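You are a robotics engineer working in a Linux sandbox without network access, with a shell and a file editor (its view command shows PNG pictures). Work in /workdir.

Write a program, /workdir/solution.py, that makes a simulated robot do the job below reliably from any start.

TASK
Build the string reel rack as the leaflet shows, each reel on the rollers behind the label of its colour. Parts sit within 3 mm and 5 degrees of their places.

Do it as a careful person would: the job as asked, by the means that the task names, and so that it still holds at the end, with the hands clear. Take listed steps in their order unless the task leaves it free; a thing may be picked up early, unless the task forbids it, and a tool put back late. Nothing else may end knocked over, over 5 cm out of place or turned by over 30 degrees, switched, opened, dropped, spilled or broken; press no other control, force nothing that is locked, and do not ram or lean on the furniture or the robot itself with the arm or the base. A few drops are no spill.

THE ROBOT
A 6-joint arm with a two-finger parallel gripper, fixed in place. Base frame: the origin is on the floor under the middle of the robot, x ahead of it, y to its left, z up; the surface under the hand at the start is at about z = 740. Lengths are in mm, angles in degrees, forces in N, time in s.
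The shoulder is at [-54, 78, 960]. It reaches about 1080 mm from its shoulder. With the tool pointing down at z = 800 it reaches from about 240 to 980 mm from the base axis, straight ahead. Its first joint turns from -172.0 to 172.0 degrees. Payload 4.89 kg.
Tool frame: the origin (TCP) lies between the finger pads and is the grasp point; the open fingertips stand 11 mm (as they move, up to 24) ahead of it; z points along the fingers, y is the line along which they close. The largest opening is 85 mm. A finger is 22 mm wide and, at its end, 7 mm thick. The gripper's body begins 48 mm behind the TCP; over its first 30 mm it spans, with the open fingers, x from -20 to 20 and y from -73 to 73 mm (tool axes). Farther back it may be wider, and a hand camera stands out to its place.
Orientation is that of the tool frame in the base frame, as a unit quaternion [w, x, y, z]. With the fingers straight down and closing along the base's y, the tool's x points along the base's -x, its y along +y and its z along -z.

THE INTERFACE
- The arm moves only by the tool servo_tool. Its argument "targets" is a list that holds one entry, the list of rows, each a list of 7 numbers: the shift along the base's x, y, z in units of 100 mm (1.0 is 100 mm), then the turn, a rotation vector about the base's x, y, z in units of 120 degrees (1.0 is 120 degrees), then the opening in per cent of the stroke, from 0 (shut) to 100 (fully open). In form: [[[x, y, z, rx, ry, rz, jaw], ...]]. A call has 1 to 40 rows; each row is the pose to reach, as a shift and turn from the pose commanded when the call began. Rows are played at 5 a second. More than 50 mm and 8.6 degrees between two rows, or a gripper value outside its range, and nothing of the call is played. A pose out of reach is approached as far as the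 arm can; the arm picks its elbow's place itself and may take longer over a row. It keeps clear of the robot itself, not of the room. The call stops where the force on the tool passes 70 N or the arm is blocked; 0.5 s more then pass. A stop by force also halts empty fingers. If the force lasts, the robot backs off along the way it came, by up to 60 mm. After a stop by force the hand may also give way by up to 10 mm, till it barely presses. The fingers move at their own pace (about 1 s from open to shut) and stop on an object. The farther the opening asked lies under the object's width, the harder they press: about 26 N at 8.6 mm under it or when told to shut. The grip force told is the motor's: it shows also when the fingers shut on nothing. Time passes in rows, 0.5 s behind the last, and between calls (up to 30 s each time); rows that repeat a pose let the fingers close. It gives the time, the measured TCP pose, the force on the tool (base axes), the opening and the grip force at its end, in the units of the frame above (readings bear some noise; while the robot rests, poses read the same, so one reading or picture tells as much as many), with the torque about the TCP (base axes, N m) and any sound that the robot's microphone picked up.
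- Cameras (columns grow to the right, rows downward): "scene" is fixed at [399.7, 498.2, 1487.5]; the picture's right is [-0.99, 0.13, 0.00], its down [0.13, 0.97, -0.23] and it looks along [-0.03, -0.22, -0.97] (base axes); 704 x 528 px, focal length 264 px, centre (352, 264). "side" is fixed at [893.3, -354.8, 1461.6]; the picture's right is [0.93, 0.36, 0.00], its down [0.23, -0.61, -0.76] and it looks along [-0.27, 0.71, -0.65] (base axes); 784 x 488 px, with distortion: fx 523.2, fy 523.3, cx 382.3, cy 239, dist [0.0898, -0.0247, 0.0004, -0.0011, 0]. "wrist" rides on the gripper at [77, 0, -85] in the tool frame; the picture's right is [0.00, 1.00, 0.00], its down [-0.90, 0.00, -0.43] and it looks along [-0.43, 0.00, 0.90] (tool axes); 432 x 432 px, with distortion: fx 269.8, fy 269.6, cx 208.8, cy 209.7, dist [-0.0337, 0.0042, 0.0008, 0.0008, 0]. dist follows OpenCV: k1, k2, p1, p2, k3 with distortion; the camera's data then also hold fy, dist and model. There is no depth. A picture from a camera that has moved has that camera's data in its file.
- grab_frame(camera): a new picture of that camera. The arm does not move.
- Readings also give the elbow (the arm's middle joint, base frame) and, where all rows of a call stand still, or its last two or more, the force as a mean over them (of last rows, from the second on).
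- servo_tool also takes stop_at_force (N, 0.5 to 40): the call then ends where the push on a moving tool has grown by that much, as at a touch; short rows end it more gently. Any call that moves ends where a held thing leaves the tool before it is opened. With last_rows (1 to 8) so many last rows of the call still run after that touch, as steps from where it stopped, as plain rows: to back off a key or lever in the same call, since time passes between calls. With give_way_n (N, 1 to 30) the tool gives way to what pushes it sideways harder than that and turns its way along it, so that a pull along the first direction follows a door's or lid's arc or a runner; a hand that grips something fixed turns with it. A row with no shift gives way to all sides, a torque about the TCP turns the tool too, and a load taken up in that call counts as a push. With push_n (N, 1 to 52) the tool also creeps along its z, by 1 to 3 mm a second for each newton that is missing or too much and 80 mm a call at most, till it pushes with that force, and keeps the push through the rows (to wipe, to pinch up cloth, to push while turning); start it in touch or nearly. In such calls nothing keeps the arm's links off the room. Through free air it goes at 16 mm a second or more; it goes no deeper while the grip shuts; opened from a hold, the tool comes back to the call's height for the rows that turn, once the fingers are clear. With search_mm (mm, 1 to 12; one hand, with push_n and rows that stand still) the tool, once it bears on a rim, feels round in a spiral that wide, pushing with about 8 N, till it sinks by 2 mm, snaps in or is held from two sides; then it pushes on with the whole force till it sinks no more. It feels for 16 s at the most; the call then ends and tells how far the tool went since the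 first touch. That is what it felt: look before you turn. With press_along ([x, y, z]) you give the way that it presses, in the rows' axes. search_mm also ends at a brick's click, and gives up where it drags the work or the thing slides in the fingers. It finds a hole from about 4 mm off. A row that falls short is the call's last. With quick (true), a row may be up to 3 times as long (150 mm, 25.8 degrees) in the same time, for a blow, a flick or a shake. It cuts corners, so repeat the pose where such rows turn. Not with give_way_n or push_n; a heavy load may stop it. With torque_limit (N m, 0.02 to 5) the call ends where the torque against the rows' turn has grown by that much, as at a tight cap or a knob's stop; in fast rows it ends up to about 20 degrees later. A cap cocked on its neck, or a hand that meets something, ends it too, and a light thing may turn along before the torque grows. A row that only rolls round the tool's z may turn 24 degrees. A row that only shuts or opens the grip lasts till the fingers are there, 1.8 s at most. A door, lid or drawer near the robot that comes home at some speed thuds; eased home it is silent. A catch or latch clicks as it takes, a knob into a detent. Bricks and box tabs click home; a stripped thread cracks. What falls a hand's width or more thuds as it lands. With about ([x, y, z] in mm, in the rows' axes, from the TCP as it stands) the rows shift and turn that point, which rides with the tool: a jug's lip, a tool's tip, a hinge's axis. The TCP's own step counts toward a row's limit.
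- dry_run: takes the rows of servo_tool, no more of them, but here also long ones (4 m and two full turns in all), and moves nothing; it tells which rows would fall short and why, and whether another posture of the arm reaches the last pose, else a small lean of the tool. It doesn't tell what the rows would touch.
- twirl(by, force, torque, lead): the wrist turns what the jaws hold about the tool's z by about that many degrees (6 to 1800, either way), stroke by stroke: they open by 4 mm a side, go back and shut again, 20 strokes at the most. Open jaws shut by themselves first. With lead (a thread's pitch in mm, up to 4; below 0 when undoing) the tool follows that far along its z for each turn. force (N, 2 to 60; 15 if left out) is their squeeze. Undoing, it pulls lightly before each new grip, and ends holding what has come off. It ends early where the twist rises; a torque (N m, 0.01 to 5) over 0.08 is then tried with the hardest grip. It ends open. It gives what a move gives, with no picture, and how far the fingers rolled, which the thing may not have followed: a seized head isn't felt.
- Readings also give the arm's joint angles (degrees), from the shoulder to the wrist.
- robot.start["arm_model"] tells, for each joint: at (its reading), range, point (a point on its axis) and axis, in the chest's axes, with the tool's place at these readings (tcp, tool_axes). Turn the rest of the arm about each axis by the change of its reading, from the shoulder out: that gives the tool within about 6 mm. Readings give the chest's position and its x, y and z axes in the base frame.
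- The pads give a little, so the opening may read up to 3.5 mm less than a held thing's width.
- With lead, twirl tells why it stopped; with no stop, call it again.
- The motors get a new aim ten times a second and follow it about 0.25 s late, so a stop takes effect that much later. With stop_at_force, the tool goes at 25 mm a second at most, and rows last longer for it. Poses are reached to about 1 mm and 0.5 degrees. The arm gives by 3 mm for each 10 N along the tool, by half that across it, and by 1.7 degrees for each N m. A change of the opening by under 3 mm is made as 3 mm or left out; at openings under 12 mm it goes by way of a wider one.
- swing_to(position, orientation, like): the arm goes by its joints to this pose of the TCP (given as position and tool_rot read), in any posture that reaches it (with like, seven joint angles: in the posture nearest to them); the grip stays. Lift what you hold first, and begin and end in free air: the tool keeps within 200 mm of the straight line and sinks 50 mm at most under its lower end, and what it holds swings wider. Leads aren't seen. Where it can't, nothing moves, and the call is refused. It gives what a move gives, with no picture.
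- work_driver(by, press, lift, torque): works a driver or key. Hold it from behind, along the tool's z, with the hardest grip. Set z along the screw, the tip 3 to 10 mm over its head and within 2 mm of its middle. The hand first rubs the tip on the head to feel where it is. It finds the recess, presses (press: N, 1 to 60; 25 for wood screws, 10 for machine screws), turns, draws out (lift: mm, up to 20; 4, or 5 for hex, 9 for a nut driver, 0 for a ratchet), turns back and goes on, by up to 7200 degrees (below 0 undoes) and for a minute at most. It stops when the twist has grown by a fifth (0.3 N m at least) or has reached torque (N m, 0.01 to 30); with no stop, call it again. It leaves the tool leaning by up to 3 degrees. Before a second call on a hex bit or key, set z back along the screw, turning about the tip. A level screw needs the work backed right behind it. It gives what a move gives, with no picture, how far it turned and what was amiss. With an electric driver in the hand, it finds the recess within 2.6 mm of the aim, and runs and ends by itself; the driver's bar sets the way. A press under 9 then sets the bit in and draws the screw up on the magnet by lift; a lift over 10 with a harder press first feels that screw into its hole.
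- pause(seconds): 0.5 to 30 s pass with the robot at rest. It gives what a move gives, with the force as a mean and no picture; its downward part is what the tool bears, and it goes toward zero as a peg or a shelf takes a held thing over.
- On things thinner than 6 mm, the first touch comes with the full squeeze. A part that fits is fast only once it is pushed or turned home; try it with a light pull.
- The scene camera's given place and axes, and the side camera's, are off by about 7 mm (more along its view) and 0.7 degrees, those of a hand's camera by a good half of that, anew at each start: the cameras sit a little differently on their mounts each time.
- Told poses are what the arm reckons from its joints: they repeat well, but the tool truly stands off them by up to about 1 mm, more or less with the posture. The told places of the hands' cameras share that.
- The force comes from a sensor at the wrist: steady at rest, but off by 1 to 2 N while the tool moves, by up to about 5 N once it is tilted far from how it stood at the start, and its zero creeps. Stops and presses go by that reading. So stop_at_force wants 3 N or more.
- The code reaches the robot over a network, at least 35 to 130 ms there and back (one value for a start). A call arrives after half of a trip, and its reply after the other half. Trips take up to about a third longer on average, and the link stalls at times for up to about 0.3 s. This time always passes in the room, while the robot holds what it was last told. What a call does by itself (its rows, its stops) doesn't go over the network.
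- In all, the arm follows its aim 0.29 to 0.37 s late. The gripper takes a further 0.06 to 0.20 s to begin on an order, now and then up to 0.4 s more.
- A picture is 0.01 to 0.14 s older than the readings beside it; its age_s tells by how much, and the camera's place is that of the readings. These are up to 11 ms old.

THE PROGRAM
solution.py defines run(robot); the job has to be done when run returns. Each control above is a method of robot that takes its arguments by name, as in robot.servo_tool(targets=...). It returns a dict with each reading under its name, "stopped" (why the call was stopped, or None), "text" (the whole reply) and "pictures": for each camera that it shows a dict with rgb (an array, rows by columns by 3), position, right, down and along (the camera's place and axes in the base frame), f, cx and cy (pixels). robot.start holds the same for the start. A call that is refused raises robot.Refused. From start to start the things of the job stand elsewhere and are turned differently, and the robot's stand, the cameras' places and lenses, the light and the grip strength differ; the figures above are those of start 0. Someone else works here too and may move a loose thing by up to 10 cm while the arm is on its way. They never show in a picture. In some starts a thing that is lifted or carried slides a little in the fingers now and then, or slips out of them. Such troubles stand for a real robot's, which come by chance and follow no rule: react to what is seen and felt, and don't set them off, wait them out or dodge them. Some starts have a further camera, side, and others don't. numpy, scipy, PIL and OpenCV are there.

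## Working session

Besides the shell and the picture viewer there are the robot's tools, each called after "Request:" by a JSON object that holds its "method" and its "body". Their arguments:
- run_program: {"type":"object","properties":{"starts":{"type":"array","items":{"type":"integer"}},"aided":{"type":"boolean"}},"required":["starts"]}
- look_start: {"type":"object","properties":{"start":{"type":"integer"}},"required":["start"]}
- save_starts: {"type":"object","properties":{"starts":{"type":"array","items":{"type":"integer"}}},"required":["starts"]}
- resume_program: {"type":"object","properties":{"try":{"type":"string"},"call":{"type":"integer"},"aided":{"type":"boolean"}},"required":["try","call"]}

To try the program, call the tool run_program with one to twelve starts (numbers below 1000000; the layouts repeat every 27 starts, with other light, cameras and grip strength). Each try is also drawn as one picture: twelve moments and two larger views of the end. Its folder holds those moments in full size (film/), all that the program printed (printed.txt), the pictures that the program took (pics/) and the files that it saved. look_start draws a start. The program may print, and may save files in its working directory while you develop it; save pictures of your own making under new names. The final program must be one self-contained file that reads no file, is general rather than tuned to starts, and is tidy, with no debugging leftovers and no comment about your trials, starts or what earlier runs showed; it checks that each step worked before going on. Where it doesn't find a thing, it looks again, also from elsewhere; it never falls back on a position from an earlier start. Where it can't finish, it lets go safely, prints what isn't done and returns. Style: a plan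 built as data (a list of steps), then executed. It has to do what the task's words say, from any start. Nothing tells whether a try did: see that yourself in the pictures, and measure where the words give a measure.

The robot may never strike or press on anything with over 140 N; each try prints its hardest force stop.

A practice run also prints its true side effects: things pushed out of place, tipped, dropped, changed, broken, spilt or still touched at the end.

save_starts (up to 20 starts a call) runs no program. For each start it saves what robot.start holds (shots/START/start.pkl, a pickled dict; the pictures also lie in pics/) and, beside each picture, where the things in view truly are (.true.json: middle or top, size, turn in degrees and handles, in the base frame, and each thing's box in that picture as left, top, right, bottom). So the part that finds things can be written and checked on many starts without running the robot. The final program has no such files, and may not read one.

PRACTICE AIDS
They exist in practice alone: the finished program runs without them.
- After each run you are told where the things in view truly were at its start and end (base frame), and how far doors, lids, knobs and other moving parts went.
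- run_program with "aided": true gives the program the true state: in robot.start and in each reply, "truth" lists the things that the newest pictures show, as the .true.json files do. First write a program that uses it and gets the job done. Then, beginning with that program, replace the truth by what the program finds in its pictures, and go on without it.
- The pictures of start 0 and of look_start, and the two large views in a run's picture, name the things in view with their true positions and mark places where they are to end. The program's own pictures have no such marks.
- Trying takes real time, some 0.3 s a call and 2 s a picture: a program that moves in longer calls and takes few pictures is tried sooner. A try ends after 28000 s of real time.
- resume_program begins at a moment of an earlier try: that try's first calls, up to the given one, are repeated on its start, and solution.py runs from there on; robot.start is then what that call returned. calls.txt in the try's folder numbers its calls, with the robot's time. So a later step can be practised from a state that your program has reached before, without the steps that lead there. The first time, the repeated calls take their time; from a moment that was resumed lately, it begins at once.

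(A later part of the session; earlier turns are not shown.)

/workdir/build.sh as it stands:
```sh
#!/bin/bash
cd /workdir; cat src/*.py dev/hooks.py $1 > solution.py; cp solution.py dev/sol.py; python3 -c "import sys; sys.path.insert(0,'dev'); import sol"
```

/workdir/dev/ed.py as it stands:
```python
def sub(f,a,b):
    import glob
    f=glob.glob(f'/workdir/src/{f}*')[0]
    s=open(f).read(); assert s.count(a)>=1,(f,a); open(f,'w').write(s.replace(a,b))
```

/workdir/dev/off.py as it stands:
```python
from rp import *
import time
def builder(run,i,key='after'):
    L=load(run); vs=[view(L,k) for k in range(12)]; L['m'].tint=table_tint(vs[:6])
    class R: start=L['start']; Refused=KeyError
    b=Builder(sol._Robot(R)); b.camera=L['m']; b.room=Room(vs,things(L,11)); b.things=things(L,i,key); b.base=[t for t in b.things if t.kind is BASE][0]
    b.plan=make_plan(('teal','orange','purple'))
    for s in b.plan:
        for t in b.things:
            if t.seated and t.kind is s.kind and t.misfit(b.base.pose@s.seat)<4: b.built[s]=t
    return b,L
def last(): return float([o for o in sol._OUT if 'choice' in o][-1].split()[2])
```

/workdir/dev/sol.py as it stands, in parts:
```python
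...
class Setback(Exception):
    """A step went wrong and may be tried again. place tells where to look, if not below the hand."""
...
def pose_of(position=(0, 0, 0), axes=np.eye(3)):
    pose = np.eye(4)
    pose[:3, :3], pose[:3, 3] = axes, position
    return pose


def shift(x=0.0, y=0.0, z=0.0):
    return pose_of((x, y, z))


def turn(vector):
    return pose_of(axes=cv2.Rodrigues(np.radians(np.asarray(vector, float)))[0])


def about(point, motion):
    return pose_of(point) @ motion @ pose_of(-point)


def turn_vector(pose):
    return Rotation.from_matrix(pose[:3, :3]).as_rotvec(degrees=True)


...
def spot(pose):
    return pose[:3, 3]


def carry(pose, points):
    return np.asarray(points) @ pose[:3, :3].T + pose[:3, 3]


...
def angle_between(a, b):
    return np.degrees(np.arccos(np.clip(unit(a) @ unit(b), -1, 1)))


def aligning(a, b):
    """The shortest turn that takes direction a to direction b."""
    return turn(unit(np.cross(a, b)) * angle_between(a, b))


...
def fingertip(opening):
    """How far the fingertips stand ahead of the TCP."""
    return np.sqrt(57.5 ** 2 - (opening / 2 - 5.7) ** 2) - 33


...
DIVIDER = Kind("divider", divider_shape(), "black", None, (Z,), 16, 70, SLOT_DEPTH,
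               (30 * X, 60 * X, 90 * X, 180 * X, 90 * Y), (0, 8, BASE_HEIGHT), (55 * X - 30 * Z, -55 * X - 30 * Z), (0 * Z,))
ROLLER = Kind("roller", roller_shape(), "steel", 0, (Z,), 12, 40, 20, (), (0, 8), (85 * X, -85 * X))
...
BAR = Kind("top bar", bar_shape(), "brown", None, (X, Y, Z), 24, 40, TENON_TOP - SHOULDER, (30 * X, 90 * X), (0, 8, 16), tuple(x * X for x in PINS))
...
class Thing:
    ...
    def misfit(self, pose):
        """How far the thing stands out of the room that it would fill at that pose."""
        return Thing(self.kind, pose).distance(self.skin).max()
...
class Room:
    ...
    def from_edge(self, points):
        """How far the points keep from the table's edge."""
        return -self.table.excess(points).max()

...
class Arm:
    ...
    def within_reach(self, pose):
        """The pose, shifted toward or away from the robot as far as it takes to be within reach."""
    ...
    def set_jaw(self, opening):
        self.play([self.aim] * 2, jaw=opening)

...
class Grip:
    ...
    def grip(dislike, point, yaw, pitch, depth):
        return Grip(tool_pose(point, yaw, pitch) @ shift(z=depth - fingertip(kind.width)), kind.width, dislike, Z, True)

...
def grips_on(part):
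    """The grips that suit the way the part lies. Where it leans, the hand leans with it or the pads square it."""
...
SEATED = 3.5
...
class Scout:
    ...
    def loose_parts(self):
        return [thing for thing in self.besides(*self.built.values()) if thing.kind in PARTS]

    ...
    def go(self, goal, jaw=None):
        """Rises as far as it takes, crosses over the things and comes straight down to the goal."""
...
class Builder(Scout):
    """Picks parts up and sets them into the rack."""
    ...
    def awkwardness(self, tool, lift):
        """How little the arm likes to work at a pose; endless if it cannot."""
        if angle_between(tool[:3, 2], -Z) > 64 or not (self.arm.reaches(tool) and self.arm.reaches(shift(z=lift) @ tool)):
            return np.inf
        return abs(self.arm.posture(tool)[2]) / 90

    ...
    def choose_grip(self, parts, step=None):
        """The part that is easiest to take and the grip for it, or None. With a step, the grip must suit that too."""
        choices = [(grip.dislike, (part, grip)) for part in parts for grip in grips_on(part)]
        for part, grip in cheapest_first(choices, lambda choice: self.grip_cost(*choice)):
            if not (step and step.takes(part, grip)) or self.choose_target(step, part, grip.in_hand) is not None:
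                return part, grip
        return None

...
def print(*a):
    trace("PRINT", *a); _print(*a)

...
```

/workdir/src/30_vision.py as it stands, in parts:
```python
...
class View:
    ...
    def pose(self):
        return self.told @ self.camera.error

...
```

```bash
cd /workdir/dev;  export OMP_NUM_THREADS=1 OPENBLAS_NUM_THREADS=1; python3 - <<'E'
from ed import sub
sub('60','''            pads, level = carry(tool, (fingertip(grip.width) - 6) * Z), tool[:3, 1] * (1, 1, 0)
            roll = angle_between(tool[:3, 1], level)
            tools = [(about(pads, aligning(tool[:3, 1], level)) @ tool, roll / 2)] + [(tool, roll / 4)] * int(roll > 7)
            if tilt > 7 and grip.direct:
                grip.direct, grip.dislike = False, grip.dislike + 15
            for (tool, skew), (gap, narrowness) in itertools.product(tools, ((14, 0), (7, 3), (4, 6), (24, 6))):
                yield replace(grip, tool=inv(part.pose) @ tool, opening=grip.width + gap, dislike=grip.dislike + skew + narrowness)
''','''            pads = carry(tool, (fingertip(grip.width) - 6) * Z)
            roll = turn_vector(aligning(tool[:3, 1], tool[:3, 1] * (1, 1, 0)))
            skews = np.linspace(roll, 0 * roll, 1 + round(norm(roll) / 14))
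            if tilt > 7 and grip.direct:
                grip.direct, grip.dislike = False, grip.dislike + 15
            for skew, (gap, narrowness) in itertools.product(skews, ((14, 0), (7, 3), (4, 6), (24, 6))):
                dislike = grip.dislike + narrowness + norm(roll) / 4 + norm(skew) ** 2 / 50
                yield replace(grip, tool=inv(part.pose) @ about(pads, turn(skew)) @ tool, opening=grip.width + gap, dislike=dislike)
''')
sub('60','''for z in (85, 55, 115))]''','''for z in (85, 55, 115, 20, 150)),
            *((ROLLER, Z, Z, Z, Y, 12, (x, 0, -7)) for x in (-45, 45, -74, 74)),
            *((BAR, Z, Z, Z, Y, 24, (x, 0, -4)) for x in (0, -70, 70, -100, 100))]''')
sub('80','''        if not -4 < arm.opening - grip.width < 6:
            arm.set_jaw(grip.opening)
            raise Setback(f"the fingers missed the {kind.name}")
        miss = inv(arm.pose) @ tool
        self.held, self.grip = part, grip
        self.in_hand = pose_of(spot(miss) * (1, 0, 1)) @ turn(turn_vector(miss) * Y) @ grip.in_hand
''','''        miss, skew = inv(arm.pose) @ tool, norm(turn_vector(grip.tool @ grip.in_hand))
        if -4 < arm.opening - grip.width < 6:
            self.grip, self.in_hand = grip, pose_of(spot(miss) * (1, 0, 1)) @ turn(turn_vector(miss) * Y) @ grip.in_hand
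        elif skew > 7 and arm.opening > 8:      # the pads have not squared it: it is carried away as it lies
            self.grip = replace(grip, width=round(arm.opening), then_up=part.pose[2, :3], direct=False)
            self.in_hand = inv(arm.pose) @ part.pose
        else:
            arm.set_jaw(grip.opening)
            raise Setback(f"the fingers missed the {kind.name}")
        self.held = part
''')
sub('80','''    def grip_cost(self, part, grip):
        """A grip costs more for each time that it has been used there without getting the part built in."""
''','''    def staleness(self, tool):
        """A pose costs more for each time that it has been tried without getting the part built in."""
        return sum(15 * np.exp(-norm(spot(used) - spot(tool)) / 10) for used in self.tried_poses)

    def grip_cost(self, part, grip):
''')
sub('80','''        cost += sum(15 * np.exp(-norm(spot(used) - spot(tool)) / 8) for used in self.used_grips)
        return cost + self.crowding''','''        return cost + self.staleness(tool) + self.crowding''')
sub('80','used_grips','tried_poses'); sub('70','used_grips','tried_poses')
sub('80','''            cost = self.awkwardness(tool, 70) + 25 - gaps[-1] + max(80 - from_edge(part.core + way), 0) / 2
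''','''            cost = self.awkwardness(tool, 70) + 25 - gaps[-1] + max(80 - from_edge(part.core + way), 0) / 2
            cost += self.staleness(pose_of(top + way))
''')
sub('80','''            self.go(arm.within_reach(shift(z=40) @ tool), 0)
''','''            self.tried_poses.append(pose_of(top + way))
            self.go(arm.within_reach(shift(z=40) @ tool), 0)
''')
E
../build.sh; cat > t.py <<'E'
from off import *
for run,i,f in (('019_start27',40,lambda t:t.kind is DIVIDER and abs(t.pose[2,2])<0.9),('019_start39',67,lambda t:t.kind is ROLLER and not t.seated)):
    b,L=builder(run,i)
    p=[t for t in b.things if f(t)][0]
    R=[];t0=time.time()
    c=b.choose_grip([p]); print(time.time()-t0)
    for g in grips_on(p):
        tool=p.pose@g.tool
        R.append((g.dislike+b.grip_cost(p,g),g.dislike,g.width,g.opening,angle_between(tool[:3,2],-Z),angle_between(tool[:3,1],tool[:3,1]*(1,1,0)),*spot(g.tool)))
    R=np.array(sorted(R)); print(R[:6],len(R))
E
python3 t.py
```

```text
2.267216920852661
[[62.92 51.56 60.   74.   39.51 15.05  3.5  15.85  5.25]
 [63.02 51.56 60.   74.   39.55 15.05 -3.5  15.85  5.25]
 [63.05 63.02 16.   40.   42.28 14.95  7.35  7.05 29.42]
 [64.52 51.56 60.   74.   39.55 15.05 -3.5  15.85  5.25]
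 [64.79 63.02 16.   40.   42.24 14.95 -7.35  7.05 29.42]
 [65.2  52.89 60.   74.   32.35 15.05  1.27 17.17  5.75]] 3680
0.6084473133087158
[[ 60.84  58.43  12.    16.     0.     0.   -74.     0.    17.5 ]
 [ 61.65  55.43  12.    19.     0.     0.   -74.     0.    17.5 ]
 [ 75.67  52.43  12.    26.     0.     0.   -74.     0.    17.5 ]
 [   inf   0.38  12.    26.     0.     0.    -3.     0.    17.  ]
 [   inf   0.38  12.    26.     0.     0.     3.    -0.    17.  ]
 [   inf   2.25  12.    26.     0.     0.   -18.    -0.    17.  ]] 208
```

```bash
cd /workdir/dev; python3 - <<'E'
from ed import sub
sub('60','''*((DIVIDER, up, up, up, Y, 16, z * up) for up in (Z, -Z) for z in (5, 20)),''','''*((DIVIDER, up, up, up, Y, 16, x * X + z * up) for up in (Z, -Z) for x in (0, -24, 24) for z in (5, 18)),''')
E
cat > adopt.py <<'E'

_ex = Builder.execute
def _e(self, plan):
    self.plan = plan
    for step, part in itertools.product(self.plan, self.loose_parts()):
        if part.kind is step.kind and part.misfit(self.base.pose @ step.seat) < SEATED:
            self.built[step] = part
    _ex(self, plan[:max(plan.index(s) for s in [plan[0], *self.built]) + 2])
Builder.execute = _e
E
cd ..; ./build.sh dev/adopt.py
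```

```text
(no output)
```

Request:
{"method": "resume_program", "body": {"try": "019_start27", "call": 81, "aided": true}}

```text
start 27: the program ran to its end; ended at 395 s after 66 calls; force stops 0; side effects: none; picture: runs/020_start27/film.png
truly, at the start (base frame, mm): reel rack base middle [667.0, 343.0, 763.0], turned -48.0 degrees; black divider middle [405.0, 644.0, 778.0], turned 76.0 degrees; black divider middle [381.0, 744.0, 770.0], turned 128.0 degrees; black divider middle [502.0, 655.0, 778.0], turned 36.0 degrees; black divider middle [600.0, 666.0, 770.0], turned 20.0 degrees; steel roller middle [339.0, 453.0, 758.0], turned -135.0 degrees; yellow upright middle [545.0, 499.0, 841.0], turned -45.0 degrees; steel roller middle [378.0, 491.0, 758.0], turned -135.0 degrees; yellow upright middle [595.0, 548.0, 841.0], turned -45.0 degrees; wooden top bar middle [419.0, 532.0, 763.0], turned -45.0 degrees; teal string reel middle [867.0, 132.0, 808.0], turned -135.0 degrees; orange string reel middle [916.0, 82.0, 808.0], turned -135.0 degrees; purple string reel middle [820.0, 184.0, 808.0], turned -135.0 degrees; rack parts board middle [430.0, 543.0, 754.0], turned -45.0 degrees
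truly, at the end (base frame, mm): reel rack base middle [667.0, 342.0, 763.0], turned -48.0 degrees; black divider middle [620.0, 409.0, 780.0], turned 132.0 degrees; black divider middle [657.0, 370.0, 780.0], turned 133.0 degrees; black divider middle [502.0, 655.0, 778.0], turned 36.0 degrees; black divider middle [600.0, 666.0, 770.0], turned 20.0 degrees; steel roller middle [339.0, 453.0, 758.0], turned -135.0 degrees; yellow upright middle [545.0, 499.0, 841.0], turned -45.0 degrees; steel roller middle [378.0, 491.0, 758.0], turned -135.0 degrees; yellow upright middle [595.0, 548.0, 841.0], turned -45.0 degrees; wooden top bar middle [419.0, 532.0, 763.0], turned -45.0 degrees; teal string reel middle [867.0, 132.0, 808.0], turned -135.0 degrees; orange string reel middle [916.0, 82.0, 808.0], turned -135.0 degrees; purple string reel middle [820.0, 184.0, 808.0], turned -135.0 degrees
divider into slot 1: the part slipped out of the fingers
The rack is built.
real 224 cpu 58
```

Request:
{"method": "resume_program", "body": {"try": "019_start39", "call": 168, "aided": true}}

```text
start 39: the program ran to its end; ended at 529 s after 67 calls; force stops 0; side effects: none; picture: runs/021_start39/film.png
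truly, at the start (base frame, mm): reel rack base middle [598.0, 266.0, 763.0], turned 76.0 degrees; black divider middle [449.0, 591.0, 778.0], turned -49.0 degrees; black divider middle [389.0, 623.0, 778.0], turned 160.0 degrees; black divider middle [560.0, 628.0, 770.0], turned 31.0 degrees; black divider middle [287.0, 704.0, 770.0], turned 87.0 degrees; steel roller middle [304.0, 417.0, 758.0], turned -135.0 degrees; yellow upright middle [510.0, 463.0, 841.0], turned -45.0 degrees; steel roller middle [343.0, 456.0, 758.0], turned -135.0 degrees; yellow upright middle [559.0, 513.0, 841.0], turned -45.0 degrees; wooden top bar middle [384.0, 497.0, 763.0], turned -45.0 degrees; teal string reel middle [832.0, 96.0, 808.0], turned -135.0 degrees; orange string reel middle [881.0, 47.0, 808.0], turned -135.0 degrees; purple string reel middle [785.0, 149.0, 808.0], turned -135.0 degrees; reel board middle [833.0, 98.0, 771.0], turned -45.0 degrees
truly, at the end (base frame, mm): reel rack base middle [598.0, 266.0, 763.0], turned 76.0 degrees; black divider middle [569.0, 190.0, 780.0], turned -104.0 degrees; black divider middle [581.0, 242.0, 780.0], turned 76.0 degrees; black divider middle [594.0, 295.0, 780.0], turned -104.0 degrees; black divider middle [607.0, 348.0, 780.0], turned -104.0 degrees; steel roller middle [622.0, 261.0, 800.0], turned -14.0 degrees; yellow upright middle [805.0, 326.0, 750.0], turned -103.0 degrees; steel roller middle [553.0, 277.0, 800.0], turned 166.0 degrees; yellow upright middle [559.0, 513.0, 841.0], turned -45.0 degrees; wooden top bar middle [385.0, 497.0, 763.0], turned -46.0 degrees; teal string reel middle [832.0, 96.0, 808.0], turned -135.0 degrees; orange string reel middle [881.0, 47.0, 808.0], turned -135.0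 degrees; purple string reel middle [785.0, 149.0, 808.0], turned -135.0 degrees
The rack is built.
real 247 cpu 115
```

```bash
cd /workdir/runs; awk '/slot 1 1/,/slot 2 1/' 020_start27/trace.txt | grep -v "view \|settle" | cut -c1-150; awk '/rear notches 1/,0' 021_start39/trace.txt | grep -v "view \|settle\|TEXT\|seated" | cut -c1-150 | head -30
```

```text
[24] == step divider into slot 1 1
[24] choice 60.73
[24] grip divider [609.74 422.1  781.06] [-3.5  15.86  5.24] lean 39.26 74 [-1.  0.  0.]
[26] fit part 0.75 146 [-0.31  0.28 -0.28] [0.   0.04 0.04]
[29]    true black divider [611.0, 419.0, 781.0] 132.0 43 in tool [-8.3 -5.9 20.4] w 47.6
[29] gripped 47.6 [-7.1 11.  18.7] [-2.74 -6.46  4.9 ]
[30] TEXT ['stopped in row 3: the held thing left the tool; the commanded pose is now the measured one']
[30]    true black divider [616.0, 413.0, 791.0] 132.0 12 in tool [-17.8  -9.1  32.6] w 22.8
[30] PRINT divider into slot 1: the part slipped out of the fingers
[32] TEXT ["stopped in row 4: the force on the tool changed by as much as was asked; the commanded pose now lies on the row's line, as far along as th
[32]    true black divider [616.0, 413.0, 786.0] 132.0 10 in tool [-18.7  -7.5  33.1] w 22.4
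[33]    true black divider [620.0, 409.0, 780.0] 132.0 0 in tool [-21.9 -14.4  36.8] w 55.5
[40] found base 0.83 [666.46 342.16 763.  ] [ -0.    -0.   -47.56]
[40] reviewed upright 0.77 [-0.47 -0.05  0.  ]
[40] reviewed upright 0.75 [ 0.02  0.6  -0.  ]
[40] reviewed top bar 0.75 [0.37 0.09 0.  ]
[40] reviewed divider 0.8 [-0.49  0.63 -0.  ]
[40] found divider 0.75 [619.93 409.19 778.  ] [-0.    0.   42.16]
[40] == step divider into slot 2 1
[24] == step roller into the rear notches 1
[24] choice 64.58
[24] grip roller [511.51 337.24 750.  ] [-74.    0.   17.5] lean 0.0 16 [0. 0. 1.]
[26] fit part 0.82 86 [-0.48 -0.15  0.  ] [ 0.   0.  -0.1]
[29] gripped 11.7 [-0.1  0.2 -0.2] [-0.3   0.05 -0.7 ]
[30]    true steel roller [512.0, 337.0, 790.0] -8.0 90 in tool [74.5 -0.7 17. ] w 11.7
[31] fit held 0.85 42 [0.36 0.04 0.01] [-0.    0.05  0.02] centre [74.1   0.07 16.56]
[32] fit held 0.88 42 [0.13 0.02 0.  ] [-0.    0.03 -0.  ] centre [74.23  0.09 16.53]
[32] choice 13.86
[32] set aside [570. 690. 740.] 120
[33]    true steel roller [570.0, 690.0, 794.0] 30.0 90 in tool [74.5  0.3 16.5] w 11.7
[34] fit held 0.83 41 [-0.46  0.03 -0.01] [-0.   -0.05 -0.02] centre [73.77  0.09 16.58]
[35]    true steel roller [571.0, 690.0, 784.0] 30.0 90 in tool [74.  -0.9 17.1] w 11.7
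[36]    true steel roller [571.0, 690.0, 750.0] 30.0 90 in tool [74.1 -0.7 16.6] w 11.7
[44] reviewed upright 0.82 [ 0.29  0.51 -0.  ]
[44] reviewed roller 0.54 [1.42 0.64 0.11]
[44] found roller 0.54 [571.62 690.56 750.  ] [  0.    -0.   -59.83]
[44] == step roller into the rear notches 2
[44] choice 1.22
[44] choice 4.76
[44] grip roller [571.62 690.56 750.  ] [ 3.  0. 17.] lean 0.0 26 None
[46] fit part 0.79 159 [0.35 0.07 0.01] [ 0.   0.  -0.1]
[49] gripped 12.0 [-0.6  0.  -1.5] [-0.43  0.15  0.09]
[50]    true steel roller [572.0, 690.0, 790.0] 30.0 90 in tool [-3.2 -0.  17. ] w 12.0
[51] fit held 0.8 108 [-0.22 -0.04 -0.03] [ 0.   -0.    0.06] centre [-3.56 -0.04 17.07]
[51] choice 6.41
[52]    true steel roller [554.0, 276.0, 840.0] 167.0 90 in tool [-2.8  0.6 17.1] w 12.0
[53] fit held 0.78 108 [ 0.58 -0.38 -0.  ] [ 0.    0.   -0.13] centre [-2.98 -0.41 17.07]
[53] fit base 1.0 66 [-0.09  0.27  0.  ] [ 0.   -0.    0.01]
[56]    true steel roller [554.0, 276.0, 825.0] 167.0 90 in tool [-3.   0.4 17.7] w 12.0
```

```bash
cd /workdir/dev; python3 - <<'E'
from ed import sub
sub('60','norm(skew) ** 2 / 50','norm(skew) ** 2 * (grip.width + 20) / 2000')
s=open('stage2.py').read()
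s=s.replace("k = int(_RNG.integers(0, max(len(rows) - 5, 1)))","k = int(_RNG.integers(int(_LATE * len(rows)), max(len(rows) - 3, 1)))")
s=s.replace('''_COUNT["drops"] < _MAX and''','''_COUNT.get(self.held.kind, 0) < _MAX.get(self.held.kind.name.split()[-1], 0) and''').replace('''_COUNT["drops"] += 1''','''_COUNT[self.held.kind] = _COUNT.get(self.held.kind, 0) + 1''')
open('stage2.py','w').write(s)
E
cat > scen2.py <<'E'
_SEED, _MAX, _P, _DRAG, _STEPS, _LATE = 200, {"divider": 2, "upright": 1, "bar": 1}, {"divider": 0.45, "upright": 0.5, "bar": 1}, (), 12, 0.45
E
cd ..; ./build.sh "dev/scen2.py dev/stage2.py"; grep -h -B1 "left the tool" runs/01[3-9]*/trace.txt | grep -o "stopped in row [0-9]*\|gripped\|choice\|settle\|fit base\|set aside" | tr '\n' ' ' | sed 's/stopped in row//g'
```

```text
choice  4  4 gripped  7  7 gripped  6  6 choice  5  5 gripped  7  7 choice  8  8 set aside  21  21 choice  5  5 set aside  14  14 set aside  19  19 set aside  17  17 choice  7  7 choice  4  4 gripped  7  7  2  2 gripped  6  6 set aside  7  7 choice  4 choice  16 set aside  14 gripped  7 choice  4 set aside  5 choice  23 choice  7 choice  5 gripped  3 gripped  7 set aside  18 choice  19 choice  6 gripped  7 choice  10  1 choice  4 choice  7 choice  10 choice  4 choice  7 choice  10 
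```

Request:
{"method": "run_program", "body": {"starts": [28,30,31,33,35,37,40,42,44,45,47,53], "aided": true}}

```text
start 28: the program ran to its end; ended at 1405 s after 586 calls; force stops 0; side effects: none; picture: runs/022_start28/film.png
truly, at the start (base frame, mm): reel rack base middle [565.0, 403.0, 763.0], turned -48.0 degrees; black divider middle [399.0, 762.0, 778.0], turned -154.0 degrees; black divider middle [349.0, 867.0, 770.0], turned 143.0 degrees; black divider middle [245.0, 806.0, 770.0], turned -117.0 degrees; black divider middle [453.0, 624.0, 778.0], turned 128.0 degrees; steel roller middle [269.0, 523.0, 758.0], turned -135.0 degrees; yellow upright middle [474.0, 569.0, 841.0], turned -45.0 degrees; steel roller middle [308.0, 562.0, 758.0], turned -135.0 degrees; yellow upright middle [524.0, 619.0, 841.0], turned -45.0 degrees; wooden top bar middle [349.0, 603.0, 763.0], turned -45.0 degrees; teal string reel middle [796.0, 202.0, 808.0], turned -135.0 degrees; orange string reel middle [846.0, 153.0, 808.0], turned -135.0 degrees; purple string reel middle [750.0, 255.0, 808.0], turned -135.0 degrees; reel board middle [798.0, 204.0, 771.0], turned -45.0 degrees
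truly, at the end (base frame, mm): reel rack base middle [565.0, 403.0, 763.0], turned -48.0 degrees; black divider middle [519.0, 471.0, 780.0], turned 132.0 degrees; black divider middle [591.0, 391.0, 780.0], turned 132.0 degrees; black divider middle [555.0, 431.0, 780.0], turned 132.0 degrees; black divider middle [627.0, 350.0, 780.0], turned 132.0 degrees; steel roller middle [547.0, 387.0, 800.0], turned 42.0 degrees; yellow upright middle [496.0, 497.0, 855.0], turned 167.0 degrees; steel roller middle [600.0, 434.0, 800.0], turned 42.0 degrees; yellow upright middle [651.0, 324.0, 855.0], turned 22.0 degrees; wooden top bar middle [502.0, 554.0, 752.0], turned -135.0 degrees; teal string reel middle [537.0, 451.0, 855.0], turned -138.0 degrees; orange string reel middle [574.0, 411.0, 855.0], turned -138.0 degrees; purple string reel middle [609.0, 371.0, 855.0], turned -138.0 degrees
divider into slot 4: staged drop 16/20
divider into slot 3: staged drop 11/16
top bar onto the uprights: staged drop 21/31
top bar onto the uprights: there is no room to grip the top bar
top bar onto the uprights: there is no room to grip the top bar
top bar onto the uprights: there is no room to grip the top bar
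top bar onto the uprights: there is no room to grip the top bar
top bar onto the uprights: there is no room to grip the top bar
top bar onto the uprights: there is no room to grip the top bar
top bar onto the uprights: there is no room to grip the top bar
top bar onto the uprights: there is no room to grip the top bar
top bar onto the uprights: there is no room to grip the top bar
top bar onto the uprights: there is no room to grip the top bar
top bar onto the uprights: there is no room to grip the top bar
top bar onto the uprights: there is no room to grip the top bar
top bar onto the uprights: there is no room to grip the top bar
top bar onto the uprights: there is no room to grip the top bar
top bar onto the uprights: there is no room to grip the top bar
Giving up, as 16 tries did not get the top bar onto the uprights. Not done: top bar onto the uprights.
real 2434 cpu 411

start 30: the program ran to its end; ended at 783 s after 401 calls; force stops 0; side effects: rack post1 was dropped, not set down; rack web0 was dropped, not set down; rack handle was dropped, not set down; picture: runs/022_start30/film.png
truly, at the start (base frame, mm): reel rack base middle [617.0, 281.0, 763.0], turned -97.0 degrees; black divider middle [406.0, 775.0, 770.0], turned 171.0 degrees; black divider middle [387.0, 644.0, 778.0], turned -141.0 degrees; black divider middle [584.0, 613.0, 770.0], turned -140.0 degrees; black divider middle [470.0, 510.0, 778.0], turned -41.0 degrees; steel roller middle [281.0, 426.0, 758.0], turned -140.0 degrees; yellow upright middle [490.0, 453.0, 841.0], turned -50.0 degrees; steel roller middle [323.0, 461.0, 758.0], turned -140.0 degrees; yellow upright middle [544.0, 497.0, 841.0], turned -50.0 degrees; wooden top bar middle [317.0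, 538.0, 763.0], turned -54.0 degrees; teal string reel middle [832.0, 96.0, 808.0], turned -135.0 degrees; orange string reel middle [881.0, 47.0, 808.0], turned -135.0 degrees; purple string reel middle [785.0, 149.0, 808.0], turned -135.0 degrees
truly, at the end (base frame, mm): reel rack base middle [617.0, 281.0, 763.0], turned -97.0 degrees; black divider middle [638.0, 360.0, 780.0], turned 83.0 degrees; black divider middle [631.0, 306.0, 780.0], turned 83.0 degrees; black divider middle [624.0, 252.0, 780.0], turned 83.0 degrees; black divider middle [617.0, 199.0, 780.0], turned -97.0 degrees; steel roller middle [592.0, 285.0, 800.0], turned -7.0 degrees; yellow upright middle [642.0, 394.0, 855.0], turned -167.0 degrees; steel roller middle [663.0, 276.0, 800.0], turned -7.0 degrees; yellow upright middle [613.0, 164.0, 855.0], turned -21.0 degrees; wooden top bar middle [627.0, 280.0, 937.0], turned 83.0 degrees; teal string reel middle [634.0, 335.0, 855.0], turned 173.0 degrees; orange string reel middle [627.0, 279.0, 855.0], turned 173.0 degrees; purple string reel middle [620.0, 225.0, 856.0], turned 173.0 degrees
divider into slot 1: staged drop 19/24
upright onto pin 1: staged drop 13/20
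top bar onto the uprights: staged drop 10/18
The rack is built.
real 1518 cpu 158

start 31: the program ran to its end; ended at 1124 s after 552 calls; force stops 0; side effects: rack web3 was dropped, not set down; rack web2 was dropped, not set down; rack handle was dropped, not set down; picture: runs/022_start31/film.png
truly, at the start (base frame, mm): reel rack base middle [629.0, 222.0, 763.0], turned 123.0 degrees; black divider middle [454.0, 654.0, 770.0], turned 91.0 degrees; black divider middle [549.0, 574.0, 770.0], turned 44.0 degrees; black divider middle [390.0, 511.0, 778.0], turned 21.0 degrees; black divider middle [496.0, 463.0, 778.0], turned -45.0 degrees; steel roller middle [304.0, 347.0, 758.0], turned -135.0 degrees; yellow upright middle [510.0, 393.0, 841.0], turned -45.0 degrees; steel roller middle [343.0, 385.0, 758.0], turned -135.0 degrees; yellow upright middle [559.0, 442.0, 841.0], turned -45.0 degrees; wooden top bar middle [384.0, 426.0, 763.0], turned -45.0 degrees; teal string reel middle [832.0, 26.0, 808.0], turned -135.0 degrees; orange string reel middle [881.0, -24.0, 808.0], turned -135.0 degrees; purple string reel middle [785.0, 78.0, 808.0], turned -135.0 degrees
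truly, at the end (base frame, mm): reel rack base middle [629.0, 222.0, 763.0], turned 123.0 degrees; black divider middle [576.0, 285.0, 780.0], turned 123.0 degrees; black divider middle [664.0, 148.0, 780.0], turned 123.0 degrees; black divider middle [634.0, 194.0, 780.0], turned -57.0 degrees; black divider middle [605.0, 239.0, 780.0], turned -57.0 degrees; steel roller middle [650.0, 235.0, 800.0], turned -147.0 degrees; yellow upright middle [557.0, 314.0, 855.0], turned -119.0 degrees; steel roller middle [591.0, 197.0, 800.0], turned -147.0 degrees; yellow upright middle [682.0, 119.0, 855.0], turned 30.0 degrees; wooden top bar middle [620.0, 216.0, 937.0], turned -57.0 degrees; teal string reel middle [649.0, 172.0, 856.0], turned -147.0 degrees; orange string reel middle [620.0, 217.0, 856.0], turned -147.0 degrees; purple string reel middle [590.0, 262.0, 856.0], turned -147.0 degrees
divider into slot 1: the part slipped out of the fingers
divider into slot 1: the part slipped out of the fingers
divider into slot 2: staged drop 9/19
divider into slot 2: there is no room to set the divider down
divider into slot 2: there is no room to set the divider down
divider into slot 2: there is no room to set the divider down
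recover: the part slipped out of the fingers
divider into slot 2: staged drop 12/21
top bar onto the uprights: the part slipped out of the fingers
top bar onto the uprights: staged drop 16/33
top bar onto the uprights: the fingers met something beside the top bar
The rack is built.
real 1911 cpu 179

start 33: the program ran to its end; ended at 1088 s after 504 calls; force stops 0; side effects: rack web3 was dropped, not set down; rack web1 was dropped, not set down; rack handle was dropped, not set down; picture: runs/022_start33/film.png
truly, at the start (base frame, mm): reel rack base middle [678.0, 235.0, 763.0], turned 31.0 degrees; black divider middle [467.0, 564.0, 778.0], turned 28.0 degrees; black divider middle [425.0, 768.0, 770.0], turned -21.0 degrees; black divider middle [564.0, 616.0, 770.0], turned 37.0 degrees; black divider middle [517.0, 594.0, 778.0], turned -136.0 degrees; steel roller middle [355.0, 373.0, 758.0], turned -136.0 degrees; yellow upright middle [561.0, 417.0, 841.0], turned -46.0 degrees; steel roller middle [394.0, 411.0, 758.0], turned -136.0 degrees; yellow upright middle [611.0, 466.0, 841.0], turned -46.0 degrees; wooden top bar middle [435.0, 452.0, 763.0], turned -46.0 degrees; teal string reel middle [859.0, 69.0, 808.0], turned -139.0 degrees; orange string reel middle [905.0, 16.0, 808.0], turned -139.0 degrees; purple string reel middle [816.0, 125.0, 808.0], turned -139.0 degrees; rack parts board middle [446.0, 462.0, 754.0], turned -46.0 degrees
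truly, at the end (base frame, mm): reel rack base middle [678.0, 235.0, 763.0], turned 31.0 degrees; black divider middle [603.0, 203.0, 780.0], turned -149.0 degrees; black divider middle [742.0, 286.0, 780.0], turned -150.0 degrees; black divider middle [649.0, 231.0, 780.0], turned -149.0 degrees; black divider middle [695.0, 259.0, 780.0], turned 31.0 degrees; steel roller middle [690.0, 215.0, 800.0], turned -59.0 degrees; yellow upright middle [572.0, 186.0, 855.0], turned -63.0 degrees; steel roller middle [654.0, 275.0, 800.0], turned -59.0 degrees; yellow upright middle [772.0, 304.0, 855.0], turned 146.0 degrees; wooden top bar middle [672.0, 244.0, 937.0], turned 31.0 degrees; teal string reel middle [626.0, 217.0, 856.0], turned 121.0 degrees; orange string reel middle [672.0, 245.0, 856.0], turned 121.0 degrees; purple string reel middle [718.0, 273.0, 856.0], turned 121.0 degrees
divider into slot 1: staged drop 13/29
divider into slot 2: staged drop 14/21
divider into slot 4: the part slipped out of the fingers
top bar onto the uprights: staged drop 11/18
top bar onto the uprights: the part slipped out of the fingers
The rack is built.
real 1988 cpu 223

start 35: the program ran to its end; ended at 1752 s after 649 calls; force stops 0; side effects: none; picture: runs/022_start35/film.png
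truly, at the start (base frame, mm): reel rack base middle [612.0, 297.0, 763.0], turned -107.0 degrees; black divider middle [392.0, 664.0, 778.0], turned -49.0 degrees; black divider middle [429.0, 622.0, 778.0], turned -49.0 degrees; black divider middle [454.0, 533.0, 778.0], turned -159.0 degrees; black divider middle [373.0, 744.0, 770.0], turned 5.0 degrees; steel roller middle [302.0, 435.0, 758.0], turned -139.0 degrees; yellow upright middle [510.0, 465.0, 841.0], turned -49.0 degrees; steel roller middle [343.0, 471.0, 758.0], turned -139.0 degrees; yellow upright middle [563.0, 511.0, 841.0], turned -49.0 degrees; wooden top bar middle [387.0, 509.0, 763.0], turned -49.0 degrees; teal string reel middle [832.0, 96.0, 808.0], turned -135.0 degrees; orange string reel middle [881.0, 47.0, 808.0], turned -135.0 degrees; purple string reel middle [785.0, 149.0, 808.0], turned -135.0 degrees
truly, at the end (base frame, mm): reel rack base middle [612.0, 297.0, 763.0], turned -107.0 degrees; black divider middle [630.0, 320.0, 780.0], turned -107.0 degrees; black divider middle [646.0, 372.0, 780.0], turned -107.0 degrees; black divider middle [615.0, 269.0, 780.0], turned -107.0 degrees; black divider middle [598.0, 217.0, 780.0], turned -107.0 degrees; steel roller middle [589.0, 305.0, 800.0], turned 163.0 degrees; yellow upright middle [588.0, 184.0, 855.0], turned -27.0 degrees; steel roller middle [656.0, 284.0, 800.0], turned 163.0 degrees; yellow upright middle [657.0, 405.0, 855.0], turned -175.0 degrees; wooden top bar middle [477.0, 315.0, 791.0], turned 9.0 degrees; teal string reel middle [638.0, 346.0, 855.0], turned 163.0 degrees; orange string reel middle [622.0, 293.0, 856.0], turned 164.0 degrees; purple string reel middle [606.0, 243.0, 855.0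], turned 163.0 degrees
divider into slot 2: staged drop 13/26
divider into slot 3: staged drop 9/20
top bar onto the uprights: the top bar is not where it was
top bar onto the uprights: staged drop 20/24
top bar onto the uprights: the top bar is not where it was
top bar onto the uprights: the top bar is not where it was
Giving up, as 16 tries did not get the top bar onto the uprights. Not done: top bar onto the uprights.
real 2907 cpu 656

start 37: the program ran to its end; ended at 1030 s after 477 calls; force stops 0; side effects: rack post0 was dropped, not set down; rack web0 was dropped, not set down; rack handle was dropped, not set down; picture: runs/022_start37/film.png
truly, at the start (base frame, mm): reel rack base middle [674.0, 328.0, 763.0], turned 145.0 degrees; black divider middle [474.0, 769.0, 778.0], turned -64.0 degrees; black divider middle [601.0, 709.0, 770.0], turned 51.0 degrees; black divider middle [444.0, 684.0, 778.0], turned 130.0 degrees; black divider middle [540.0, 614.0, 778.0], turned -47.0 degrees; steel roller middle [345.0, 503.0, 758.0], turned -137.0 degrees; yellow upright middle [552.0, 543.0, 841.0], turned -47.0 degrees; steel roller middle [385.0, 541.0, 758.0], turned -137.0 degrees; yellow upright middle [603.0, 591.0, 841.0], turned -47.0 degrees; wooden top bar middle [427.0, 581.0, 763.0], turned -47.0 degrees; teal string reel middle [902.0, 167.0, 808.0], turned -135.0 degrees; orange string reel middle [952.0, 118.0, 808.0], turned -135.0 degrees; purple string reel middle [856.0, 219.0, 808.0], turned -135.0 degrees
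truly, at the end (base frame, mm): reel rack base middle [674.0, 328.0, 763.0], turned 145.0 degrees; black divider middle [646.0, 335.0, 780.0], turned 146.0 degrees; black divider middle [735.0, 273.0, 780.0], turned 146.0 degrees; black divider middle [601.0, 365.0, 780.0], turned -35.0 degrees; black divider middle [690.0, 304.0, 780.0], turned -35.0 degrees; steel roller middle [689.0, 347.0, 800.0], turned 55.0 degrees; yellow upright middle [572.0, 385.0, 855.0], turned -96.0 degrees; steel roller middle [649.0, 290.0, 800.0], turned 55.0 degrees; yellow upright middle [763.0, 253.0, 855.0], turned 45.0 degrees; wooden top bar middle [669.0, 319.0, 937.0], turned 145.0 degrees; teal string reel middle [713.0, 289.0, 856.0], turned -125.0 degrees; orange string reel middle [667.0, 320.0, 855.0], turned -125.0 degrees; purple string reel middle [624.0, 350.0, 855.0], turned -125.0 degrees
divider into slot 2: staged drop 20/24
divider into slot 1: staged drop 8/16
upright onto pin 2: staged drop 6/14
top bar onto the uprights: staged drop 13/29
The rack is built.
real 1930 cpu 228

start 40: the program ran to its end; ended at 850 s after 277 calls; force stops 0; side effects: none; picture: runs/022_start40/film.png
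truly, at the start (base frame, mm): reel rack base middle [619.0, 377.0, 763.0], turned -48.0 degrees; black divider middle [527.0, 737.0, 770.0], turned -140.0 degrees; black divider middle [389.0, 746.0, 778.0], turned 138.0 degrees; black divider middle [445.0, 643.0, 778.0], turned -50.0 degrees; black divider middle [481.0, 600.0, 778.0], turned -50.0 degrees; steel roller middle [280.0, 501.0, 758.0], turned -140.0 degrees; yellow upright middle [489.0, 529.0, 841.0], turned -50.0 degrees; steel roller middle [322.0, 536.0, 758.0], turned -140.0 degrees; yellow upright middle [542.0, 574.0, 841.0], turned -50.0 degrees; wooden top bar middle [376.0, 568.0, 763.0], turned 125.0 degrees; teal string reel middle [832.0, 167.0, 808.0], turned -135.0 degrees; orange string reel middle [881.0, 117.0, 808.0], turned -135.0 degrees; purple string reel middle [785.0, 219.0, 808.0], turned -135.0 degrees; rack parts board middle [378.0, 583.0, 754.0], turned -50.0 degrees
truly, at the end (base frame, mm): reel rack base middle [619.0, 377.0, 763.0], turned -48.0 degrees; black divider middle [683.0, 700.0, 748.0], turned -41.0 degrees; black divider middle [645.0, 364.0, 780.0], turned -49.0 degrees; black divider middle [573.0, 444.0, 780.0], turned -48.0 degrees; black divider middle [609.0, 405.0, 780.0], turned -48.0 degrees; steel roller middle [280.0, 501.0, 758.0], turned -140.0 degrees; yellow upright middle [489.0, 529.0, 841.0], turned -50.0 degrees; steel roller middle [322.0, 536.0, 758.0], turned -140.0 degrees; yellow upright middle [542.0, 574.0, 841.0], turned -39.0 degrees; wooden top bar middle [376.0, 568.0, 763.0], turned 125.0 degrees; teal string reel middle [832.0, 167.0, 808.0], turned -135.0 degrees; orange string reel middle [881.0, 117.0, 808.0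], turned -135.0 degrees; purple string reel middle [785.0, 219.0, 808.0], turned -135.0 degrees
divider into slot 2: staged drop 14/22
divider into slot 2: staged drop 12/23
divider into slot 4: the divider is not where it was
divider into slot 4: a pose was out of reach
divider into slot 4: there is no room to grip the divider
divider into slot 4: there is no room to grip the divider
divider into slot 4: there is no room to grip the divider
divider into slot 4: there is no room to grip the divider
divider into slot 4: there is no room to grip the divider
divider into slot 4: there is no room to grip the divider
divider into slot 4: there is no room to grip the divider
divider into slot 4: there is no room to grip the divider
divider into slot 4: there is no room to grip the divider
divider into slot 4: there is no room to grip the divider
divider into slot 4: there is no room to grip the divider
divider into slot 4: there is no room to grip the divider
divider into slot 4: there is no room to grip the divider
divider into slot 4: there is no room to grip the divider
Giving up, as 16 tries did not get the divider into slot 4. Not done: divider into slot 4, roller into the front notches, roller into the rear notches, teal reel behind its label, orange reel behind its label, purple reel behind its label, upright onto pin 1, upright onto pin 2, top bar onto the uprights.
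real 1696 cpu 365

start 42: the program ran to its end; ended at 779 s after 365 calls; force stops 0; side effects: none; picture: runs/022_start42/film.png
truly, at the start (base frame, mm): reel rack base middle [730.0, 339.0, 763.0], turned 122.0 degrees; black divider middle [482.0, 764.0, 770.0], turned 142.0 degrees; black divider middle [654.0, 681.0, 770.0], turned -160.0 degrees; black divider middle [554.0, 663.0, 778.0], turned 39.0 degrees; black divider middle [486.0, 624.0, 778.0], turned 59.0 degrees; steel roller middle [410.0, 453.0, 758.0], turned -135.0 degrees; yellow upright middle [616.0, 499.0, 841.0], turned -45.0 degrees; steel roller middle [449.0, 492.0, 758.0], turned -135.0 degrees; yellow upright middle [665.0, 548.0, 841.0], turned -45.0 degrees; wooden top bar middle [490.0, 533.0, 763.0], turned -45.0 degrees; teal string reel middle [938.0, 132.0, 808.0], turned -135.0 degrees; orange string reel middle [987.0, 82.0, 808.0], turned -135.0 degrees; purple string reel middle [891.0, 184.0, 808.0], turned -135.0 degrees; rack parts board middle [501.0, 543.0, 754.0], turned -45.0 degrees
truly, at the end (base frame, mm): reel rack base middle [730.0, 339.0, 763.0], turned 122.0 degrees; black divider middle [677.0, 402.0, 780.0], turned -58.0 degrees; black divider middle [706.0, 356.0, 780.0], turned 122.0 degrees; black divider middle [735.0, 310.0, 780.0], turned -58.0 degrees; black divider middle [764.0, 265.0, 780.0], turned 122.0 degrees; steel roller middle [751.0, 352.0, 800.0], turned -148.0 degrees; yellow upright middle [659.0, 431.0, 855.0], turned -125.0 degrees; steel roller middle [691.0, 314.0, 800.0], turned -148.0 degrees; yellow upright middle [782.0, 235.0, 855.0], turned 24.0 degrees; wooden top bar middle [721.0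, 333.0, 937.0], turned 122.0 degrees; teal string reel middle [750.0, 288.0, 855.0], turned -148.0 degrees; orange string reel middle [721.0, 334.0, 855.0], turned -148.0 degrees; purple string reel middle [692.0, 379.0, 855.0], turned -148.0 degrees
divider into slot 1: staged drop 17/27
divider into slot 1: staged drop 18/23
top bar onto the uprights: staged drop 10/16
The rack is built.
real 1531 cpu 199

start 44: the program ran to its end; ended at 772 s after 389 calls; force stops 0; side effects: rack handle was dropped, not set down; rack web0 was dropped, not set down; rack web3 was dropped, not set down; picture: runs/022_start44/film.png
truly, at the start (base frame, mm): reel rack base middle [570.0, 157.0, 763.0], turned 138.0 degrees; black divider middle [520.0, 532.0, 770.0], turned -176.0 degrees; black divider middle [315.0, 615.0, 752.0], turned -45.0 degrees; black divider middle [425.0, 451.0, 778.0], turned 146.0 degrees; black divider middle [460.0, 428.0, 778.0], turned -45.0 degrees; steel roller middle [269.0, 311.0, 758.0], turned -135.0 degrees; yellow upright middle [474.0, 357.0, 841.0], turned -45.0 degrees; steel roller middle [308.0, 350.0, 758.0], turned -135.0 degrees; yellow upright middle [524.0, 407.0, 841.0], turned -45.0 degrees; wooden top bar middle [349.0, 391.0, 763.0], turned -45.0 degrees; teal string reel middle [796.0, -10.0, 808.0], turned -135.0 degrees; orange string reel middle [846.0, -59.0, 808.0], turned -135.0 degrees; purple string reel middle [750.0, 43.0, 808.0], turned -135.0 degrees
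truly, at the end (base frame, mm): reel rack base middle [570.0, 157.0, 763.0], turned 138.0 degrees; black divider middle [623.0, 94.0, 780.0], turned 138.0 degrees; black divider middle [502.0, 203.0, 780.0], turned 138.0 degrees; black divider middle [543.0, 167.0, 780.0], turned 138.0 degrees; black divider middle [583.0, 131.0, 780.0], turned -42.0 degrees; steel roller middle [587.0, 174.0, 800.0], turned -132.0 degrees; yellow upright middle [477.0, 227.0, 855.0], turned -97.0 degrees; steel roller middle [539.0, 123.0, 800.0], turned -132.0 degrees; yellow upright middle [648.0, 71.0, 855.0], turned 50.0 degrees; wooden top bar middle [563.0, 148.0, 937.0], turned 137.0 degrees; teal string reel middle [603.0, 112.0, 856.0], turned -132.0 degrees; orange string reel middle [563.0, 149.0, 856.0], turned -132.0 degrees; purple string reel middle [523.0, 185.0, 855.0], turned -132.0 degrees
divider into slot 1: staged drop 16/24
divider into slot 2: staged drop 12/20
top bar onto the uprights: staged drop 12/17
The rack is built.
real 1552 cpu 171

start 45: the program ran to its end; ended at 1123 s after 516 calls; force stops 0; side effects: rack web0 was dropped, not set down; rack handle was dropped, not set down; rack web1 was dropped, not set down; picture: runs/022_start45/film.png
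truly, at the start (base frame, mm): reel rack base middle [715.0, 235.0, 763.0], turned -43.0 degrees; black divider middle [464.0, 550.0, 778.0], turned 87.0 degrees; black divider middle [459.0, 710.0, 770.0], turned 95.0 degrees; black divider middle [619.0, 562.0, 770.0], turned 55.0 degrees; black divider middle [566.0, 463.0, 778.0], turned -45.0 degrees; steel roller middle [375.0, 347.0, 758.0], turned -135.0 degrees; yellow upright middle [580.0, 393.0, 841.0], turned -45.0 degrees; steel roller middle [414.0, 385.0, 758.0], turned -135.0 degrees; yellow upright middle [630.0, 442.0, 841.0], turned -45.0 degrees; wooden top bar middle [455.0, 426.0, 763.0], turned -45.0 degrees; teal string reel middle [902.0, 26.0, 808.0], turned -135.0 degrees; orange string reel middle [952.0, -24.0, 808.0], turned -135.0 degrees; purple string reel middle [856.0, 78.0, 808.0], turned -135.0 degrees
truly, at the end (base frame, mm): reel rack base middle [715.0, 235.0, 763.0], turned -43.0 degrees; black divider middle [703.0, 262.0, 780.0], turned 137.0 degrees; black divider middle [743.0, 225.0, 780.0], turned -43.0 degrees; black divider middle [664.0, 299.0, 780.0], turned 137.0 degrees; black divider middle [782.0, 188.0, 780.0], turned 137.0 degrees; steel roller middle [699.0, 217.0, 800.0], turned -133.0 degrees; yellow upright middle [807.0, 164.0, 855.0], turned 39.0 degrees; steel roller middle [747.0, 269.0, 800.0], turned -133.0 degrees; yellow upright middle [638.0, 323.0, 855.0], turned -108.0 degrees; wooden top bar middle [723.0, 243.0, 937.0], turned 137.0 degrees; teal string reel middle [684.0, 280.0, 855.0], turned -133.0 degrees; orange string reel middle [723.0, 244.0, 855.0], turned -133.0 degrees; purple string reel middle [762.0, 206.0, 855.0],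 turned -133.0 degrees
divider into slot 1: staged drop 12/20
divider into slot 1: staged drop 6/12
divider into slot 1: staged drop 13/24
upright onto pin 1: the part slipped out of the fingers
top bar onto the uprights: staged drop 13/28
The rack is built.
real 1957 cpu 210

start 47: the program ran to its end; ended at 693 s after 338 calls; force stops 0; side effects: none; picture: runs/022_start47/film.png
truly, at the start (base frame, mm): reel rack base middle [687.0, 306.0, 763.0], turned 49.0 degrees; black divider middle [432.0, 690.0, 778.0], turned -14.0 degrees; black divider middle [428.0, 829.0, 770.0], turned -36.0 degrees; black divider middle [520.0, 650.0, 778.0], turned 136.0 degrees; black divider middle [535.0, 575.0, 778.0], turned -40.0 degrees; steel roller middle [354.0, 442.0, 758.0], turned -130.0 degrees; yellow upright middle [555.0, 506.0, 841.0], turned -40.0 degrees; steel roller middle [389.0, 485.0, 758.0], turned -130.0 degrees; yellow upright middle [600.0, 559.0, 841.0], turned -40.0 degrees; wooden top bar middle [427.0, 529.0, 763.0], turned -40.0 degrees; teal string reel middle [867.0, 132.0, 808.0], turned -135.0 degrees; orange string reel middle [916.0, 82.0, 808.0], turned -135.0 degrees; purple string reel middle [820.0, 184.0, 808.0], turned -135.0 degrees
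truly, at the end (base frame, mm): reel rack base middle [687.0, 306.0, 763.0], turned 49.0 degrees; black divider middle [662.0, 293.0, 780.0], turned -131.0 degrees; black divider middle [732.0, 375.0, 780.0], turned -131.0 degrees; black divider middle [626.0, 252.0, 780.0], turned 49.0 degrees; black divider middle [697.0, 334.0, 780.0], turned -131.0 degrees; steel roller middle [706.0, 291.0, 800.0], turned -41.0 degrees; yellow upright middle [754.0, 401.0, 855.0], turned 143.0 degrees; steel roller middle [652.0, 337.0, 800.0], turned -41.0 degrees; yellow upright middle [603.0, 226.0, 855.0], turned -40.0 degrees; wooden top bar middle [679.0, 314.0, 937.0], turned -131.0 degrees; teal string reel middle [644.0, 273.0, 855.0], turned 139.0 degrees; orange string reel middle [679.0, 314.0, 855.0], turned -41.0 degrees; purple string reel middle [715.0, 355.0, 855.0], turned -41.0 degrees
upright onto pin 1: staged drop 6/15
top bar onto the uprights: the part slipped out of the fingers
top bar onto the uprights: staged drop 11/20
The rack is built.
real 1296 cpu 120

start 53: the program ran to its end; ended at 1059 s after 493 calls; force stops 0; side effects: rack post0 was dropped, not set down; rack web1 was dropped, not set down; rack handle was dropped, not set down; rack web3 was dropped, not set down; picture: runs/022_start53/film.png
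truly, at the start (base frame, mm): reel rack base middle [669.0, 332.0, 763.0], turned 52.0 degrees; black divider middle [392.0, 772.0, 770.0], turned 0.0 degrees; black divider middle [461.0, 650.0, 778.0], turned -44.0 degrees; black divider middle [498.0, 578.0, 778.0], turned -71.0 degrees; black divider middle [531.0, 718.0, 770.0], turned 46.0 degrees; steel roller middle [350.0, 453.0, 758.0], turned -134.0 degrees; yellow upright middle [556.0, 501.0, 841.0], turned -44.0 degrees; steel roller middle [389.0, 492.0, 758.0], turned -134.0 degrees; yellow upright middle [605.0, 551.0, 841.0], turned -44.0 degrees; wooden top bar middle [429.0, 534.0, 763.0], turned -44.0 degrees; teal string reel middle [841.0, 160.0, 808.0], turned -143.0 degrees; orange string reel middle [883.0, 104.0, 808.0], turned -143.0 degrees; purple string reel middle [802.0, 219.0, 808.0], turned -143.0 degrees; rack parts board middle [440.0, 544.0, 754.0], turned -44.0 degrees
truly, at the end (base frame, mm): reel rack base middle [669.0, 332.0, 763.0], turned 52.0 degrees; black divider middle [644.0, 317.0, 780.0], turned -128.0 degrees; black divider middle [677.0, 360.0, 780.0], turned -128.0 degrees; black divider middle [611.0, 274.0, 780.0], turned -128.0 degrees; black divider middle [710.0, 403.0, 780.0], turned 52.0 degrees; steel roller middle [632.0, 360.0, 800.0], turned -38.0 degrees; yellow upright middle [731.0, 430.0, 855.0], turned 31.0 degrees; steel roller middle [689.0, 317.0, 800.0], turned -38.0 degrees; yellow upright middle [589.0, 247.0, 855.0], turned -46.0 degrees; wooden top bar middle [660.0, 338.0, 937.0], turned -128.0 degrees; teal string reel middle [627.0, 296.0, 855.0], turned 142.0 degrees; orange string reel middle [661.0, 339.0, 855.0], turned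 142.0 degrees; purple string reel middle [693.0, 381.0, 855.0], turned 142.0 degrees
divider into slot 1: staged drop 13/22
divider into slot 3: staged drop 24/33
upright onto pin 1: staged drop 8/14
top bar onto the uprights: staged drop 15/21
The rack is built.
real 1908 cpu 195
```

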